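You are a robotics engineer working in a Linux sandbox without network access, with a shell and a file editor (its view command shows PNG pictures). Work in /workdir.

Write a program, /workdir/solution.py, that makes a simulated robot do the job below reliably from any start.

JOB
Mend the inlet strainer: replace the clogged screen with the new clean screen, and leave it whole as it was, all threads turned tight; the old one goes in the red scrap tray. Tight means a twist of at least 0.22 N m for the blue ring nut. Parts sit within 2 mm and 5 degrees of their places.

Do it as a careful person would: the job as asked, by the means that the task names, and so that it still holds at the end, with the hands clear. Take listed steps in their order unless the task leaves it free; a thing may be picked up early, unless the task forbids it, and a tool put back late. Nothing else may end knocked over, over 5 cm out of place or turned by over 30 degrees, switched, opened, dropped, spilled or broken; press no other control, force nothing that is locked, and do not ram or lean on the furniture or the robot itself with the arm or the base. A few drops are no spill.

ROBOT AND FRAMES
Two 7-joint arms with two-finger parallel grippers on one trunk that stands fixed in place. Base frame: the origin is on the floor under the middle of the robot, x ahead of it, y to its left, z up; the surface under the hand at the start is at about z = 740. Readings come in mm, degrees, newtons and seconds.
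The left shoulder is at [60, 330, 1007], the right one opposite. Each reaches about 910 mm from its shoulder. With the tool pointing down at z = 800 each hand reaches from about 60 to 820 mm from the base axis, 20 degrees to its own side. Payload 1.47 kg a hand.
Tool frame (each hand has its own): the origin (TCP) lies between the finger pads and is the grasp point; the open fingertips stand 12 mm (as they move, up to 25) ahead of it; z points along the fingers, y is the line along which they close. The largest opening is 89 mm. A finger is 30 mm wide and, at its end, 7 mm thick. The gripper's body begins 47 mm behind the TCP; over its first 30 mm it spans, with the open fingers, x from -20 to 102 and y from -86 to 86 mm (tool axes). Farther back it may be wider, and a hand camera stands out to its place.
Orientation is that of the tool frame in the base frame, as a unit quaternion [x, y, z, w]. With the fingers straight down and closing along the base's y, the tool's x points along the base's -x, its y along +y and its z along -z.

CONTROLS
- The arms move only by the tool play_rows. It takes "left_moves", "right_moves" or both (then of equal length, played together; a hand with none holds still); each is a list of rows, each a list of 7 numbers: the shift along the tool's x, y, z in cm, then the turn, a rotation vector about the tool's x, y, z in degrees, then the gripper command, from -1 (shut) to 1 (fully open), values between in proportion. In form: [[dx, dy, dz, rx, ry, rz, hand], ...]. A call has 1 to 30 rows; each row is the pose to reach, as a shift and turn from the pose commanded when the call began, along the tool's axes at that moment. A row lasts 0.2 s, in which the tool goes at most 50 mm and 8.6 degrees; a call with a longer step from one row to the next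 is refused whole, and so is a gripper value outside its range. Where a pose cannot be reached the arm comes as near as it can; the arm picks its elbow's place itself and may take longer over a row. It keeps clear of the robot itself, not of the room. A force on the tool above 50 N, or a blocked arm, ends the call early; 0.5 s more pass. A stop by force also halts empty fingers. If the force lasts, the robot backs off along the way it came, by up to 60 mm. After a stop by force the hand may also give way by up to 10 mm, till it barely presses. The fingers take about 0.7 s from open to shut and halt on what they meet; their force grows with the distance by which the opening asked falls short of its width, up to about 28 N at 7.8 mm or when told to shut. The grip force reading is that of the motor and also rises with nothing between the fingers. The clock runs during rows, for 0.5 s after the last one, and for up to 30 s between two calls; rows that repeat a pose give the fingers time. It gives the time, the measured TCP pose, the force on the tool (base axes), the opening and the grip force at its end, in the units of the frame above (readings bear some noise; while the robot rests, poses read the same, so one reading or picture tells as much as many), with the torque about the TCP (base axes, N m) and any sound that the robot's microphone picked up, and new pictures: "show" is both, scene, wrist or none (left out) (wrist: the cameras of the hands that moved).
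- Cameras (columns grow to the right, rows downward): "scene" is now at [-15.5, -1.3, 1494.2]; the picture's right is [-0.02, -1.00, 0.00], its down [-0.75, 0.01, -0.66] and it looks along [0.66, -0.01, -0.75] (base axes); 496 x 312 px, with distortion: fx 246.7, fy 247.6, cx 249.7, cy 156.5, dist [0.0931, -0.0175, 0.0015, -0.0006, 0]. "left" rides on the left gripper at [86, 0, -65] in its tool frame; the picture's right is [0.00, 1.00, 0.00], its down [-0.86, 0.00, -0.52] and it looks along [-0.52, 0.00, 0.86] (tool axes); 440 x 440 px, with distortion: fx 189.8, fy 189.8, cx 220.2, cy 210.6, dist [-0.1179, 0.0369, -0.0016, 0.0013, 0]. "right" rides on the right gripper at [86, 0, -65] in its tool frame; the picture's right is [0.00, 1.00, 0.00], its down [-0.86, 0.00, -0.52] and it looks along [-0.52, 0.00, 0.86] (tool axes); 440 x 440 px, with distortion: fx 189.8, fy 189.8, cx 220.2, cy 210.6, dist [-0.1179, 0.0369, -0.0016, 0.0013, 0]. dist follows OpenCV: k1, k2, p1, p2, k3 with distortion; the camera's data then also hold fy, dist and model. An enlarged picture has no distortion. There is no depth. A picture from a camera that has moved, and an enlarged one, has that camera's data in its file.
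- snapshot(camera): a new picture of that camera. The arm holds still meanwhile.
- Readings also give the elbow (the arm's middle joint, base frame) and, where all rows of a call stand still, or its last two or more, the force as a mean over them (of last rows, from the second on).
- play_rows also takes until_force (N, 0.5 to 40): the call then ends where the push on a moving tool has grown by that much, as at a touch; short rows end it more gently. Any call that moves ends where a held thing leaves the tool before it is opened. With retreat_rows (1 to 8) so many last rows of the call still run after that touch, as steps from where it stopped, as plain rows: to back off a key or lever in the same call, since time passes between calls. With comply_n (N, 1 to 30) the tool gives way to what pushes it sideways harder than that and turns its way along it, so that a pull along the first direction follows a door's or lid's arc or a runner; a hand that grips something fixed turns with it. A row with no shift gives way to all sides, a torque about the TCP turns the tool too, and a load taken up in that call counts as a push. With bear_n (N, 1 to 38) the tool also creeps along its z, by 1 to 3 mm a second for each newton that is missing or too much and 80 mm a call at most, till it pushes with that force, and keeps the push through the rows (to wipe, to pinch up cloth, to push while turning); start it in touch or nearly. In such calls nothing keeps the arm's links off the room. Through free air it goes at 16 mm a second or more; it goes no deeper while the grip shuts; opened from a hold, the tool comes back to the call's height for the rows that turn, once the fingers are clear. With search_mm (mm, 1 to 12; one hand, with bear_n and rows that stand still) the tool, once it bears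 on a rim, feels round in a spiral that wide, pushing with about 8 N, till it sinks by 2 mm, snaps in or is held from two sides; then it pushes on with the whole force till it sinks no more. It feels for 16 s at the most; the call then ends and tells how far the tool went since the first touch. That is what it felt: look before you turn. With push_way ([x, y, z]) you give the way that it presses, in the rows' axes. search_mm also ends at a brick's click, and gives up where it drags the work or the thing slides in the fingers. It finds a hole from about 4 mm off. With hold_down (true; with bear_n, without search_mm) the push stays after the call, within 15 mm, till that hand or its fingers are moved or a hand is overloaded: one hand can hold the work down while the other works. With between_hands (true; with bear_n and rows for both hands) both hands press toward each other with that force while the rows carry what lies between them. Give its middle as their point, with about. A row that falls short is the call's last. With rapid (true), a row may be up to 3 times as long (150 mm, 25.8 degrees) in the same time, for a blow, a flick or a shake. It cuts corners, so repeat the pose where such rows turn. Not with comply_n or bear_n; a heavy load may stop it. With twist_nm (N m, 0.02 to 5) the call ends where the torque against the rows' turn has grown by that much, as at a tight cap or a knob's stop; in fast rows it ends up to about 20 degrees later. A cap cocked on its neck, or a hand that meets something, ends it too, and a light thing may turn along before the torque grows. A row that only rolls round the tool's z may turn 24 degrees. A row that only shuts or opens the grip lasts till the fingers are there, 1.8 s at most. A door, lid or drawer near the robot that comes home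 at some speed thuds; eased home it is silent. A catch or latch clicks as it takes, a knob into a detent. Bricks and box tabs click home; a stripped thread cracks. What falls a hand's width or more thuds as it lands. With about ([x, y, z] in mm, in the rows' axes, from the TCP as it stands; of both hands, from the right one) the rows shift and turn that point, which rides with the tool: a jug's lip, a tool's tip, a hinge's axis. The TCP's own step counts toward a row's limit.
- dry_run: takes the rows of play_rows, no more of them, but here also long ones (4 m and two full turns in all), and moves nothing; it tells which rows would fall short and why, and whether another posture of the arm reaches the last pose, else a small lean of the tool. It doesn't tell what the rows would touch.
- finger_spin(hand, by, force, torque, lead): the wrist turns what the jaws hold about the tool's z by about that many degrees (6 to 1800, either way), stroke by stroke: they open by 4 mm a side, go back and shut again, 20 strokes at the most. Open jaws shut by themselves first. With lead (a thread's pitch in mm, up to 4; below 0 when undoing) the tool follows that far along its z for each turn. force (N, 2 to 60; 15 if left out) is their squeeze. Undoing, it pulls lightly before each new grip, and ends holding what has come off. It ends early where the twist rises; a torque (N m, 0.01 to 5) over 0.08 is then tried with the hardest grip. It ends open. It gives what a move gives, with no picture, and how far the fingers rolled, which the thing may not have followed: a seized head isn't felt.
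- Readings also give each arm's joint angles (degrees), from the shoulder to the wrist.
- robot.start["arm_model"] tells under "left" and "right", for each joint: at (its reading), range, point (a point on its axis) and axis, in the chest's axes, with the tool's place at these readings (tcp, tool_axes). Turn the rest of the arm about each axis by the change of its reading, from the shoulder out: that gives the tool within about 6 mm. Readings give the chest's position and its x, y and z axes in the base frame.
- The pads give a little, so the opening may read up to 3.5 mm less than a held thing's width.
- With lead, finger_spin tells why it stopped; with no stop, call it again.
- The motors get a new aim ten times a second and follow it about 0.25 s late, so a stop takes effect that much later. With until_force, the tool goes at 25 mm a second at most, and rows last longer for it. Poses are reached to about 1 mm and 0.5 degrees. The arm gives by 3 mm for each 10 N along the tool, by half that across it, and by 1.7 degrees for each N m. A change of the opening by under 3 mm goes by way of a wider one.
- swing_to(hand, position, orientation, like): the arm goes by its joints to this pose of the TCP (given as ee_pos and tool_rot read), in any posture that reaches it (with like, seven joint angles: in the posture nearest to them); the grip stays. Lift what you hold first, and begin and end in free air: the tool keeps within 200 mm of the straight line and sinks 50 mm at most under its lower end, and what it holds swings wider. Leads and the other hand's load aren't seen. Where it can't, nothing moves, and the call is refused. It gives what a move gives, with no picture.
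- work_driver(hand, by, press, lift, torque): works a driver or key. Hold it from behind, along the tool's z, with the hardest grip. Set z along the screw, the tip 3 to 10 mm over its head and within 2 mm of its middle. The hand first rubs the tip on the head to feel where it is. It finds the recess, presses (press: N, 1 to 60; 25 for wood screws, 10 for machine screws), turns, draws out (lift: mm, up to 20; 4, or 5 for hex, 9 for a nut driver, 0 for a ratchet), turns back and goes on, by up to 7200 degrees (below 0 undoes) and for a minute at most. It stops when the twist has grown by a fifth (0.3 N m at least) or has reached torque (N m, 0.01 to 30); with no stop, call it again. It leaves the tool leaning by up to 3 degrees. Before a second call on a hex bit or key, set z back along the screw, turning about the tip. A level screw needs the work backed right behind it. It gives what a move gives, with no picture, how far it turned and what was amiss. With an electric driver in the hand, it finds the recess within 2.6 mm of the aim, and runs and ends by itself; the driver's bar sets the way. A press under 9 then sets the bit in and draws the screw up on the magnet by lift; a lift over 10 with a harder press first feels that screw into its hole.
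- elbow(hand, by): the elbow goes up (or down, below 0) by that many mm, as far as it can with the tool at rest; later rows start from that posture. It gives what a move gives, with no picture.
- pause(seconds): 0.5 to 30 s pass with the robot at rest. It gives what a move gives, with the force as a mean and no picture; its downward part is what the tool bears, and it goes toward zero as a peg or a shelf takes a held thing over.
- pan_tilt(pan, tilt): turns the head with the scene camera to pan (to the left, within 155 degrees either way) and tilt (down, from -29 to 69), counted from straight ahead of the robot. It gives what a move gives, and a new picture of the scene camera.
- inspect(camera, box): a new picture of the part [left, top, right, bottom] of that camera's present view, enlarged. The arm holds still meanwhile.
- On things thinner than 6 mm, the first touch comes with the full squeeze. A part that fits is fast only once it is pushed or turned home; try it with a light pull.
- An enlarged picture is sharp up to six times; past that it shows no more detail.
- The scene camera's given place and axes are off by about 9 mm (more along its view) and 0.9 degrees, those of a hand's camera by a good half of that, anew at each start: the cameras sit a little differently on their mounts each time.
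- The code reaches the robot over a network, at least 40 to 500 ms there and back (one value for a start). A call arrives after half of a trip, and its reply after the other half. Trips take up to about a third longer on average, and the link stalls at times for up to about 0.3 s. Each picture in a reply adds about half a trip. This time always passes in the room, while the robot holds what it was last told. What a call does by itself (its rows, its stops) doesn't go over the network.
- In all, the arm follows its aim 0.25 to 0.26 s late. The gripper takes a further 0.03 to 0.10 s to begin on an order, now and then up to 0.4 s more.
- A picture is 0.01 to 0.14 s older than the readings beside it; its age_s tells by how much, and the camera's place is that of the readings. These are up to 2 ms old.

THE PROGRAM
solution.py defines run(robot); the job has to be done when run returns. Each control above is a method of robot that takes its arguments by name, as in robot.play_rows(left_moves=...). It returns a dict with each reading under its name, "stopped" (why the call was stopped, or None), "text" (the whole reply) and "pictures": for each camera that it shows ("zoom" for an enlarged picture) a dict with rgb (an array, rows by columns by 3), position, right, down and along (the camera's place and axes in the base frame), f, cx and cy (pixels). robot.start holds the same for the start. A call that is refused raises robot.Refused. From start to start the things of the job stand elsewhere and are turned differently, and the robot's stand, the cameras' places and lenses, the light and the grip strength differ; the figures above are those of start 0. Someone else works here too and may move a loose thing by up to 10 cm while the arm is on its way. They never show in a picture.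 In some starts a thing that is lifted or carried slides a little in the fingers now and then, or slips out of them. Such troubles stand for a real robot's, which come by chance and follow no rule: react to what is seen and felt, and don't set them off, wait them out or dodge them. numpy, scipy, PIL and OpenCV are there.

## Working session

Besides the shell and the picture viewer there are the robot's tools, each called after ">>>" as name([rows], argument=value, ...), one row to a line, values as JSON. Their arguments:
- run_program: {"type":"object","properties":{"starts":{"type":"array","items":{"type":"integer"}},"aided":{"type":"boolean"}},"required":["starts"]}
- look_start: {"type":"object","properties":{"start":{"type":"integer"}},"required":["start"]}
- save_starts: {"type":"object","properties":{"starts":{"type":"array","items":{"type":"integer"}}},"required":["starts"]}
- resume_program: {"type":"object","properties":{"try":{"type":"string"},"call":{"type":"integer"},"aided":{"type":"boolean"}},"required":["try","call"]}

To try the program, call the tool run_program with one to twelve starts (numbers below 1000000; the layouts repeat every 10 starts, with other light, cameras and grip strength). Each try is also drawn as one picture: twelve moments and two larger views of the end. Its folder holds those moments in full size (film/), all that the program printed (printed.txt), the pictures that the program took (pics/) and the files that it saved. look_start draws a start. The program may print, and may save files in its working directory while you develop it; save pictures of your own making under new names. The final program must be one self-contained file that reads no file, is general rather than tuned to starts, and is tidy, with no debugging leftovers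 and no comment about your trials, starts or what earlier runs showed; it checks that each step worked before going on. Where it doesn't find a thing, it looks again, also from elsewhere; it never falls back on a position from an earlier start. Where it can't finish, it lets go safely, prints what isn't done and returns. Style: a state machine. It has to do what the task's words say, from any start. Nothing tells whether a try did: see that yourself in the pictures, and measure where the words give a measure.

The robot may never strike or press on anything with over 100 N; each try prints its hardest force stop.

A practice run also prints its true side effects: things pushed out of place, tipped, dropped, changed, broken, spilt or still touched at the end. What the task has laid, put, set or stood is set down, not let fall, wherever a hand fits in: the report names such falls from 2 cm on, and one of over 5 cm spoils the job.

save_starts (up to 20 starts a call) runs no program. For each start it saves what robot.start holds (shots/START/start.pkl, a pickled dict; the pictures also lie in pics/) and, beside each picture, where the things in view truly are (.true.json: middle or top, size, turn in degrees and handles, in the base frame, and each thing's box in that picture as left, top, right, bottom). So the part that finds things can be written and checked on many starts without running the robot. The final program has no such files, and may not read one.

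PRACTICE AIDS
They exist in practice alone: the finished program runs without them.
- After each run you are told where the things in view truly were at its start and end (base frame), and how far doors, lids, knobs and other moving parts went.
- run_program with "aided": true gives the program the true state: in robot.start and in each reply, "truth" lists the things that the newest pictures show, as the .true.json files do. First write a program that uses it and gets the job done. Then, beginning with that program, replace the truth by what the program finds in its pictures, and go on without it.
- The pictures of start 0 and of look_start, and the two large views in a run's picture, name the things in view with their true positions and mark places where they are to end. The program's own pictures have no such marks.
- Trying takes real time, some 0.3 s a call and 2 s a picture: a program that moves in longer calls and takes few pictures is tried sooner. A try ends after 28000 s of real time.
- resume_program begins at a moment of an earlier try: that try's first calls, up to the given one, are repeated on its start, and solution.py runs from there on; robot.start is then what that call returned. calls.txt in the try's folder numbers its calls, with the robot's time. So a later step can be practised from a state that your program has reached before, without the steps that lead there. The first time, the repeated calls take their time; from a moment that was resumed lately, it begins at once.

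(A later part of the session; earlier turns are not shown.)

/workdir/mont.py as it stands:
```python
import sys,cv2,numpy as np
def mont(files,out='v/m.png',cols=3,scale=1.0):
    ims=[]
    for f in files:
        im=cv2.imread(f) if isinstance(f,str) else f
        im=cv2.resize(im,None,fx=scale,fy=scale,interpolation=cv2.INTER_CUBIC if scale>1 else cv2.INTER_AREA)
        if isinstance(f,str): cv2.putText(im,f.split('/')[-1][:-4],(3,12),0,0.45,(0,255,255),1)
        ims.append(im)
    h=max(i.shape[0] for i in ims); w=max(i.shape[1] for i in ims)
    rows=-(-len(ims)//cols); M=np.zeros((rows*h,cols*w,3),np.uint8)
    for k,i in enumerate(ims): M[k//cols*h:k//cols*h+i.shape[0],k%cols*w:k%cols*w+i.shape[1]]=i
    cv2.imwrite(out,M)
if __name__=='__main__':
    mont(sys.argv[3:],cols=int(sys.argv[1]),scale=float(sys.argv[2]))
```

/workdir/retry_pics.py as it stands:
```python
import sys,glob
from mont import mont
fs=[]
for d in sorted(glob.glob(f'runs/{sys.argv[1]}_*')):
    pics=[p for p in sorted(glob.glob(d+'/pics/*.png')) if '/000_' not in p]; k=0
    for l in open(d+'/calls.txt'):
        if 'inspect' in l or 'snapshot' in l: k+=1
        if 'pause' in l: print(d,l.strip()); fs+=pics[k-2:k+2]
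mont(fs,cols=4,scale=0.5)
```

>>> run_program(starts=[3000,3001,3002,3003,3004,3005,3006,3007,3008,3009,3011,3016])

```text
start 3000: the program ran to its end; ended at 364 s after 184 calls; force stops 0; side effects: none; picture: runs/047_start3000/film.png
truly, at the start (base frame, mm): clean screen middle [563.0, 168.0, 765.0], turned -14.0 degrees; clear strainer dome middle [650.0, 160.0, 815.0], turned -90.0 degrees; blue ring nut middle [650.0, 160.0, 787.0], turned -90.0 degrees; clogged screen middle [650.0, 160.0, 811.0], turned -90.0 degrees; red scrap tray top [724.0, -39.0, 744.0], turned -103.0 degrees
truly, at the end (base frame, mm): clean screen middle [651.0, 160.0, 811.0], turned -12.0 degrees; clear strainer dome middle [650.0, 160.0, 815.0], turned -95.0 degrees; blue ring nut middle [650.0, 160.0, 787.0], turned 42.0 degrees; clogged screen middle [725.0, -39.0, 769.0], turned 137.0 degrees; red scrap tray top [724.0, -39.0, 744.0], turned -103.0 degrees; red scrap tray middle [724.0, -39.0, 757.0], turned -103.0 degrees

start 3001: the program ran to its end; ended at 382 s after 169 calls; force stops 0; side effects: none; picture: runs/047_start3001/film.png
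truly, at the start (base frame, mm): clean screen middle [561.0, 27.0, 765.0], turned 38.0 degrees; clear strainer dome middle [600.0, 110.0, 815.0], turned -90.0 degrees; blue ring nut middle [600.0, 110.0, 787.0], turned -90.0 degrees; clogged screen middle [600.0, 110.0, 811.0], turned -90.0 degrees; red scrap tray top [760.0, -83.0, 744.0], turned -72.0 degrees; red scrap tray middle [760.0, -83.0, 757.0], turned -72.0 degrees
truly, at the end (base frame, mm): clean screen middle [601.0, 110.0, 811.0], turned 47.0 degrees; clear strainer dome middle [600.0, 110.0, 815.0], turned -90.0 degrees; blue ring nut middle [600.0, 110.0, 787.0], turned 47.0 degrees; clogged screen middle [760.0, -82.0, 769.0], turned -178.0 degrees; red scrap tray top [760.0, -83.0, 744.0], turned -72.0 degrees; strainer leaflet middle [798.0, 235.0, 873.0], turned -100.0 degrees; red scrap tray middle [760.0, -83.0, 757.0], turned -72.0 degrees

start 3002: the program ran to its end; ended at 378 s after 180 calls; force stops 0; side effects: none; picture: runs/047_start3002/film.png
truly, at the start (base frame, mm): clean screen middle [681.0, 241.0, 765.0], turned 104.0 degrees; clear strainer dome middle [600.0, 160.0, 815.0], turned -90.0 degrees; blue ring nut middle [600.0, 160.0, 787.0], turned -90.0 degrees; clogged screen middle [600.0, 160.0, 811.0], turned -90.0 degrees; red scrap tray top [557.0, -11.0, 744.0], turned -109.0 degrees; red scrap tray middle [557.0, -11.0, 757.0], turned -109.0 degrees
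truly, at the end (base frame, mm): clean screen middle [599.0, 160.0, 811.0], turned 94.0 degrees; clear strainer dome middle [600.0, 160.0, 815.0], turned -94.0 degrees; blue ring nut middle [600.0, 160.0, 787.0], turned 53.0 degrees; clogged screen middle [557.0, -11.0, 769.0], turned -117.0 degrees; red scrap tray top [558.0, -11.0, 744.0], turned -109.0 degrees; red scrap tray middle [558.0, -11.0, 757.0], turned -109.0 degrees; strainer leaflet middle [887.0, 111.0, 873.0], turned -97.0 degrees

start 3003: the program ran to its end; ended at 381 s after 171 calls; force stops 0; side effects: none; picture: runs/047_start3003/film.png
truly, at the start (base frame, mm): clean screen middle [533.0, 154.0, 765.0], turned -9.0 degrees; clear strainer dome middle [650.0, 110.0, 815.0], turned -90.0 degrees; blue ring nut middle [650.0, 110.0, 787.0], turned -90.0 degrees; clogged screen middle [650.0, 110.0, 811.0], turned -90.0 degrees; red scrap tray top [612.0, -109.0, 744.0], turned -116.0 degrees; red scrap tray middle [612.0, -109.0, 757.0], turned -116.0 degrees
truly, at the end (base frame, mm): clean screen middle [650.0, 110.0, 811.0], turned -9.0 degrees; clear strainer dome middle [650.0, 110.0, 815.0], turned -90.0 degrees; blue ring nut middle [650.0, 110.0, 787.0], turned 59.0 degrees; clogged screen middle [612.0, -109.0, 769.0], turned -158.0 degrees; red scrap tray top [612.0, -109.0, 744.0], turned -116.0 degrees; red scrap tray middle [612.0, -109.0, 757.0], turned -116.0 degrees

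start 3004: the program ran to its end; ended at 323 s after 173 calls; force stops 0; side effects: none; picture: runs/047_start3004/film.png
truly, at the start (base frame, mm): clean screen middle [687.0, 61.0, 765.0], turned 70.0 degrees; clear strainer dome middle [700.0, 160.0, 815.0], turned -90.0 degrees; blue ring nut middle [700.0, 160.0, 787.0], turned -90.0 degrees; clogged screen middle [700.0, 160.0, 811.0], turned -90.0 degrees; red scrap tray top [697.0, -61.0, 744.0], turned 102.0 degrees
truly, at the end (base frame, mm): clean screen middle [700.0, 160.0, 811.0], turned 78.0 degrees; clear strainer dome middle [700.0, 160.0, 815.0], turned -91.0 degrees; blue ring nut middle [700.0, 160.0, 787.0], turned 44.0 degrees; clogged screen middle [696.0, -61.0, 769.0], turned -167.0 degrees; red scrap tray top [697.0, -61.0, 744.0], turned 102.0 degrees; red scrap tray middle [697.0, -61.0, 757.0], turned 102.0 degrees

start 3005: the program ran to its end; ended at 342 s after 166 calls; force stops 0; side effects: none; picture: runs/047_start3005/film.png
truly, at the start (base frame, mm): clean screen middle [664.0, 182.0, 765.0], turned -133.0 degrees; clear strainer dome middle [650.0, 110.0, 815.0], turned -90.0 degrees; blue ring nut middle [650.0, 110.0, 787.0], turned -90.0 degrees; clogged screen middle [650.0, 110.0, 811.0], turned -90.0 degrees; red scrap tray top [562.0, -34.0, 744.0], turned 161.0 degrees; red scrap tray middle [562.0, -34.0, 757.0], turned 161.0 degrees
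truly, at the end (base frame, mm): clean screen middle [650.0, 111.0, 811.0], turned -140.0 degrees; clear strainer dome middle [650.0, 110.0, 815.0], turned -91.0 degrees; blue ring nut middle [650.0, 110.0, 787.0], turned 38.0 degrees; clogged screen middle [561.0, -33.0, 769.0], turned -105.0 degrees; red scrap tray top [562.0, -34.0, 744.0], turned 161.0 degrees; red scrap tray middle [562.0, -34.0, 757.0], turned 161.0 degrees; strainer leaflet middle [860.0, 179.0, 873.0], turned -89.0 degrees

start 3006: the program ran to its end; ended at 332 s after 169 calls; force stops 0; side effects: none; picture: runs/047_start3006/film.png
truly, at the start (base frame, mm): clean screen middle [588.0, -63.0, 765.0], turned -2.0 degrees; clear strainer dome middle [700.0, 110.0, 815.0], turned -90.0 degrees; blue ring nut middle [700.0, 110.0, 787.0], turned -90.0 degrees; clogged screen middle [700.0, 110.0, 811.0], turned -90.0 degrees; red scrap tray top [754.0, -84.0, 744.0], turned -102.0 degrees
truly, at the end (base frame, mm): clean screen middle [700.0, 109.0, 811.0], turned 15.0 degrees; clear strainer dome middle [700.0, 110.0, 815.0], turned -89.0 degrees; blue ring nut middle [700.0, 110.0, 787.0], turned 54.0 degrees; clogged screen middle [755.0, -83.0, 769.0], turned 168.0 degrees; red scrap tray top [754.0, -84.0, 744.0], turned -102.0 degrees; red scrap tray middle [754.0, -84.0, 757.0], turned -102.0 degrees

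start 3007: the program ran to its end; ended at 411 s after 178 calls; force stops 0; side effects: none; picture: runs/047_start3007/film.png
truly, at the start (base frame, mm): clean screen middle [710.0, 42.0, 765.0], turned -64.0 degrees; clear strainer dome middle [600.0, 110.0, 815.0], turned -90.0 degrees; blue ring nut middle [600.0, 110.0, 787.0], turned -90.0 degrees; clogged screen middle [600.0, 110.0, 811.0], turned -90.0 degrees; red scrap tray top [461.0, -74.0, 744.0], turned -101.0 degrees; red scrap tray middle [461.0, -74.0, 757.0], turned -101.0 degrees
truly, at the end (base frame, mm): clean screen middle [600.0, 109.0, 811.0], turned -60.0 degrees; clear strainer dome middle [600.0, 110.0, 815.0], turned -2.0 degrees; blue ring nut middle [600.0, 110.0, 787.0], turned 56.0 degrees; clogged screen middle [459.0, -74.0, 769.0], turned -113.0 degrees; red scrap tray top [462.0, -74.0, 744.0], turned -101.0 degrees; red scrap tray middle [462.0, -74.0, 757.0], turned -101.0 degrees; strainer leaflet middle [896.0, 134.0, 873.0], turned -89.0 degrees

start 3008: the program ran to its end; ended at 332 s after 178 calls; force stops 0; side effects: none; picture: runs/047_start3008/film.png
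truly, at the start (base frame, mm): clean screen middle [614.0, 66.0, 765.0], turned -11.0 degrees; clear strainer dome middle [650.0, 160.0, 815.0], turned -90.0 degrees; blue ring nut middle [650.0, 160.0, 787.0], turned -90.0 degrees; clogged screen middle [650.0, 160.0, 811.0], turned -90.0 degrees; red scrap tray top [657.0, -71.0, 744.0], turned -105.0 degrees; red scrap tray middle [657.0, -71.0, 757.0], turned -105.0 degrees
truly, at the end (base frame, mm): clean screen middle [650.0, 160.0, 811.0], turned 2.0 degrees; clear strainer dome middle [650.0, 161.0, 815.0], turned -82.0 degrees; blue ring nut middle [650.0, 160.0, 787.0], turned 53.0 degrees; clogged screen middle [657.0, -69.0, 769.0], turned -178.0 degrees; red scrap tray top [657.0, -71.0, 744.0], turned -105.0 degrees; red scrap tray middle [657.0, -71.0, 757.0], turned -105.0 degrees

start 3009: the program ran to its end; ended at 363 s after 192 calls; force stops 0; side effects: none; picture: runs/047_start3009/film.png
truly, at the start (base frame, mm): clean screen middle [500.0, 177.0, 765.0], turned 19.0 degrees; clear strainer dome middle [600.0, 160.0, 815.0], turned -90.0 degrees; blue ring nut middle [600.0, 160.0, 787.0], turned -90.0 degrees; clogged screen middle [600.0, 160.0, 811.0], turned -90.0 degrees; red scrap tray top [492.0, -8.0, 744.0], turned -24.0 degrees; red scrap tray middle [492.0, -8.0, 757.0], turned -24.0 degrees
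truly, at the end (base frame, mm): clean screen middle [600.0, 160.0, 811.0], turned 21.0 degrees; clear strainer dome middle [601.0, 160.0, 815.0], turned -91.0 degrees; blue ring nut middle [600.0, 160.0, 787.0], turned 53.0 degrees; clogged screen middle [492.0, -8.0, 769.0], turned -111.0 degrees; red scrap tray top [492.0, -8.0, 744.0], turned -24.0 degrees; red scrap tray middle [492.0, -8.0, 757.0], turned -24.0 degrees; strainer leaflet middle [849.0, 294.0, 873.0], turned -84.0 degrees

start 3011: the program ran to its end; ended at 349 s after 168 calls; force stops 0; side effects: none; picture: runs/047_start3011/film.png
truly, at the start (base frame, mm): clean screen middle [561.0, 27.0, 765.0], turned 38.0 degrees; clear strainer dome middle [600.0, 110.0, 815.0], turned -90.0 degrees; blue ring nut middle [600.0, 110.0, 787.0], turned -90.0 degrees; clogged screen middle [600.0, 110.0, 811.0], turned -90.0 degrees; red scrap tray top [760.0, -83.0, 744.0], turned -72.0 degrees
truly, at the end (base frame, mm): clean screen middle [600.0, 110.0, 811.0], turned 47.0 degrees; clear strainer dome middle [600.0, 110.0, 815.0], turned -101.0 degrees; blue ring nut middle [600.0, 110.0, 787.0], turned 103.0 degrees; clogged screen middle [760.0, -84.0, 769.0], turned 178.0 degrees; red scrap tray top [760.0, -83.0, 744.0], turned -72.0 degrees; strainer leaflet middle [798.0, 235.0, 873.0], turned -100.0 degrees; red scrap tray middle [760.0, -83.0, 757.0], turned -72.0 degrees

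start 3016: the program ran to its end; ended at 324 s after 165 calls; force stops 0; side effects: none; picture: runs/047_start3016/film.png
truly, at the start (base frame, mm): clean screen middle [588.0, -63.0, 765.0], turned -2.0 degrees; clear strainer dome middle [700.0, 110.0, 815.0], turned -90.0 degrees; blue ring nut middle [700.0, 110.0, 787.0], turned -90.0 degrees; clogged screen middle [700.0, 110.0, 811.0], turned -90.0 degrees; red scrap tray top [754.0, -84.0, 744.0], turned -102.0 degrees
truly, at the end (base frame, mm): clean screen middle [701.0, 110.0, 811.0], turned 15.0 degrees; clear strainer dome middle [700.0, 109.0, 815.0], turned -89.0 degrees; blue ring nut middle [700.0, 110.0, 787.0], turned 54.0 degrees; clogged screen middle [755.0, -85.0, 769.0], turned -172.0 degrees; red scrap tray top [754.0, -84.0, 744.0], turned -102.0 degrees; red scrap tray middle [754.0, -84.0, 757.0], turned -102.0 degrees
```

```bash
cd /workdir && cat runs/047_*/printed.txt | wc -c; for d in runs/047_*; do echo -n "${d##*start}: pauses=$(grep pause $d/calls.txt | cut -d' ' -f1 | tr '\n' ',') spins=$(grep -c finger $d/calls.txt); "; done; echo; python3 retry_pics.py 047; md5sum solution.py
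```

```text
0
3000: pauses=126, spins=2; 3001: pauses= spins=2; 3002: pauses=118, spins=2; 3003: pauses= spins=2; 3004: pauses= spins=2; 3005: pauses= spins=2; 3006: pauses= spins=2; 3007: pauses=120, spins=2; 3008: pauses=99, spins=2; 3009: pauses=121, spins=2; 3011: pauses= spins=2; 3016: pauses= spins=2; 
runs/047_start3000 126 233.5 s pause
runs/047_start3002 118 224.6 s pause
runs/047_start3007 120 262.3 s pause
runs/047_start3008 99 183.9 s pause
runs/047_start3009 121 206.4 s pause
ed43580be334bf9f1b4566ecb1afe31f  solution.py
```

View /workdir/v/m.png

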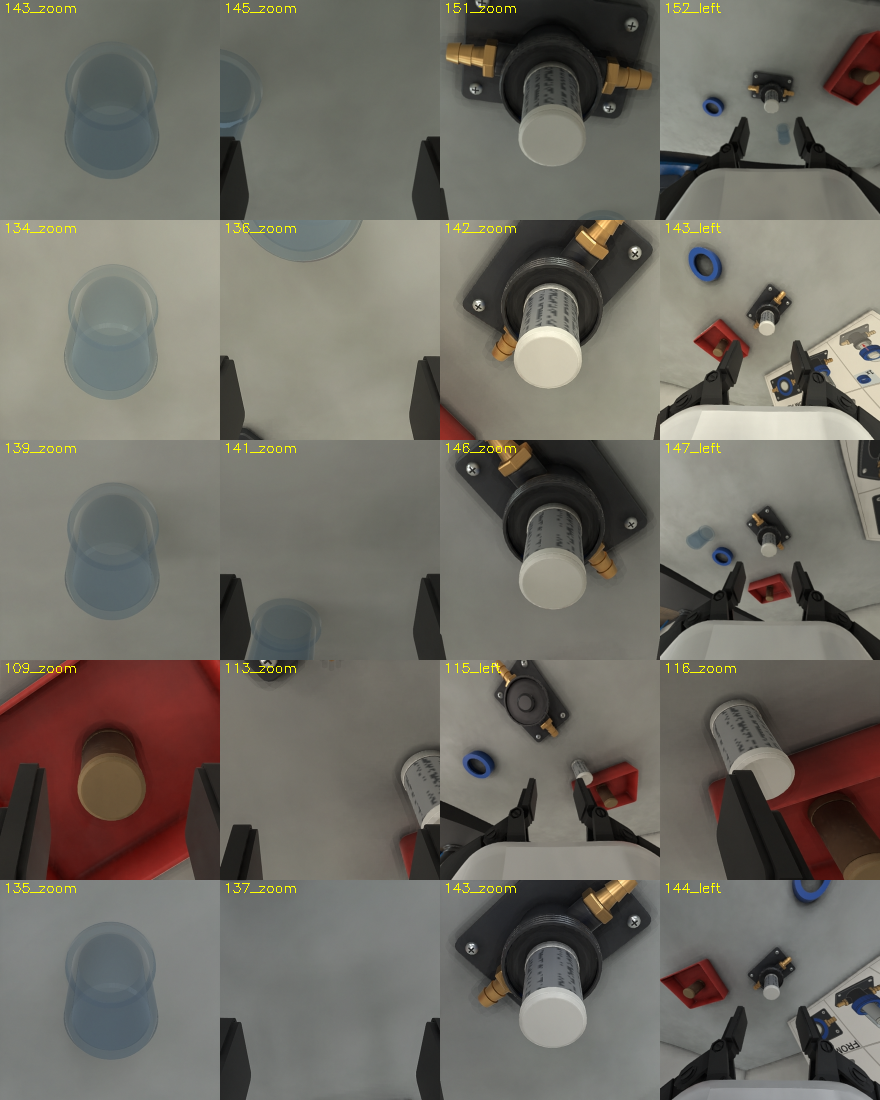

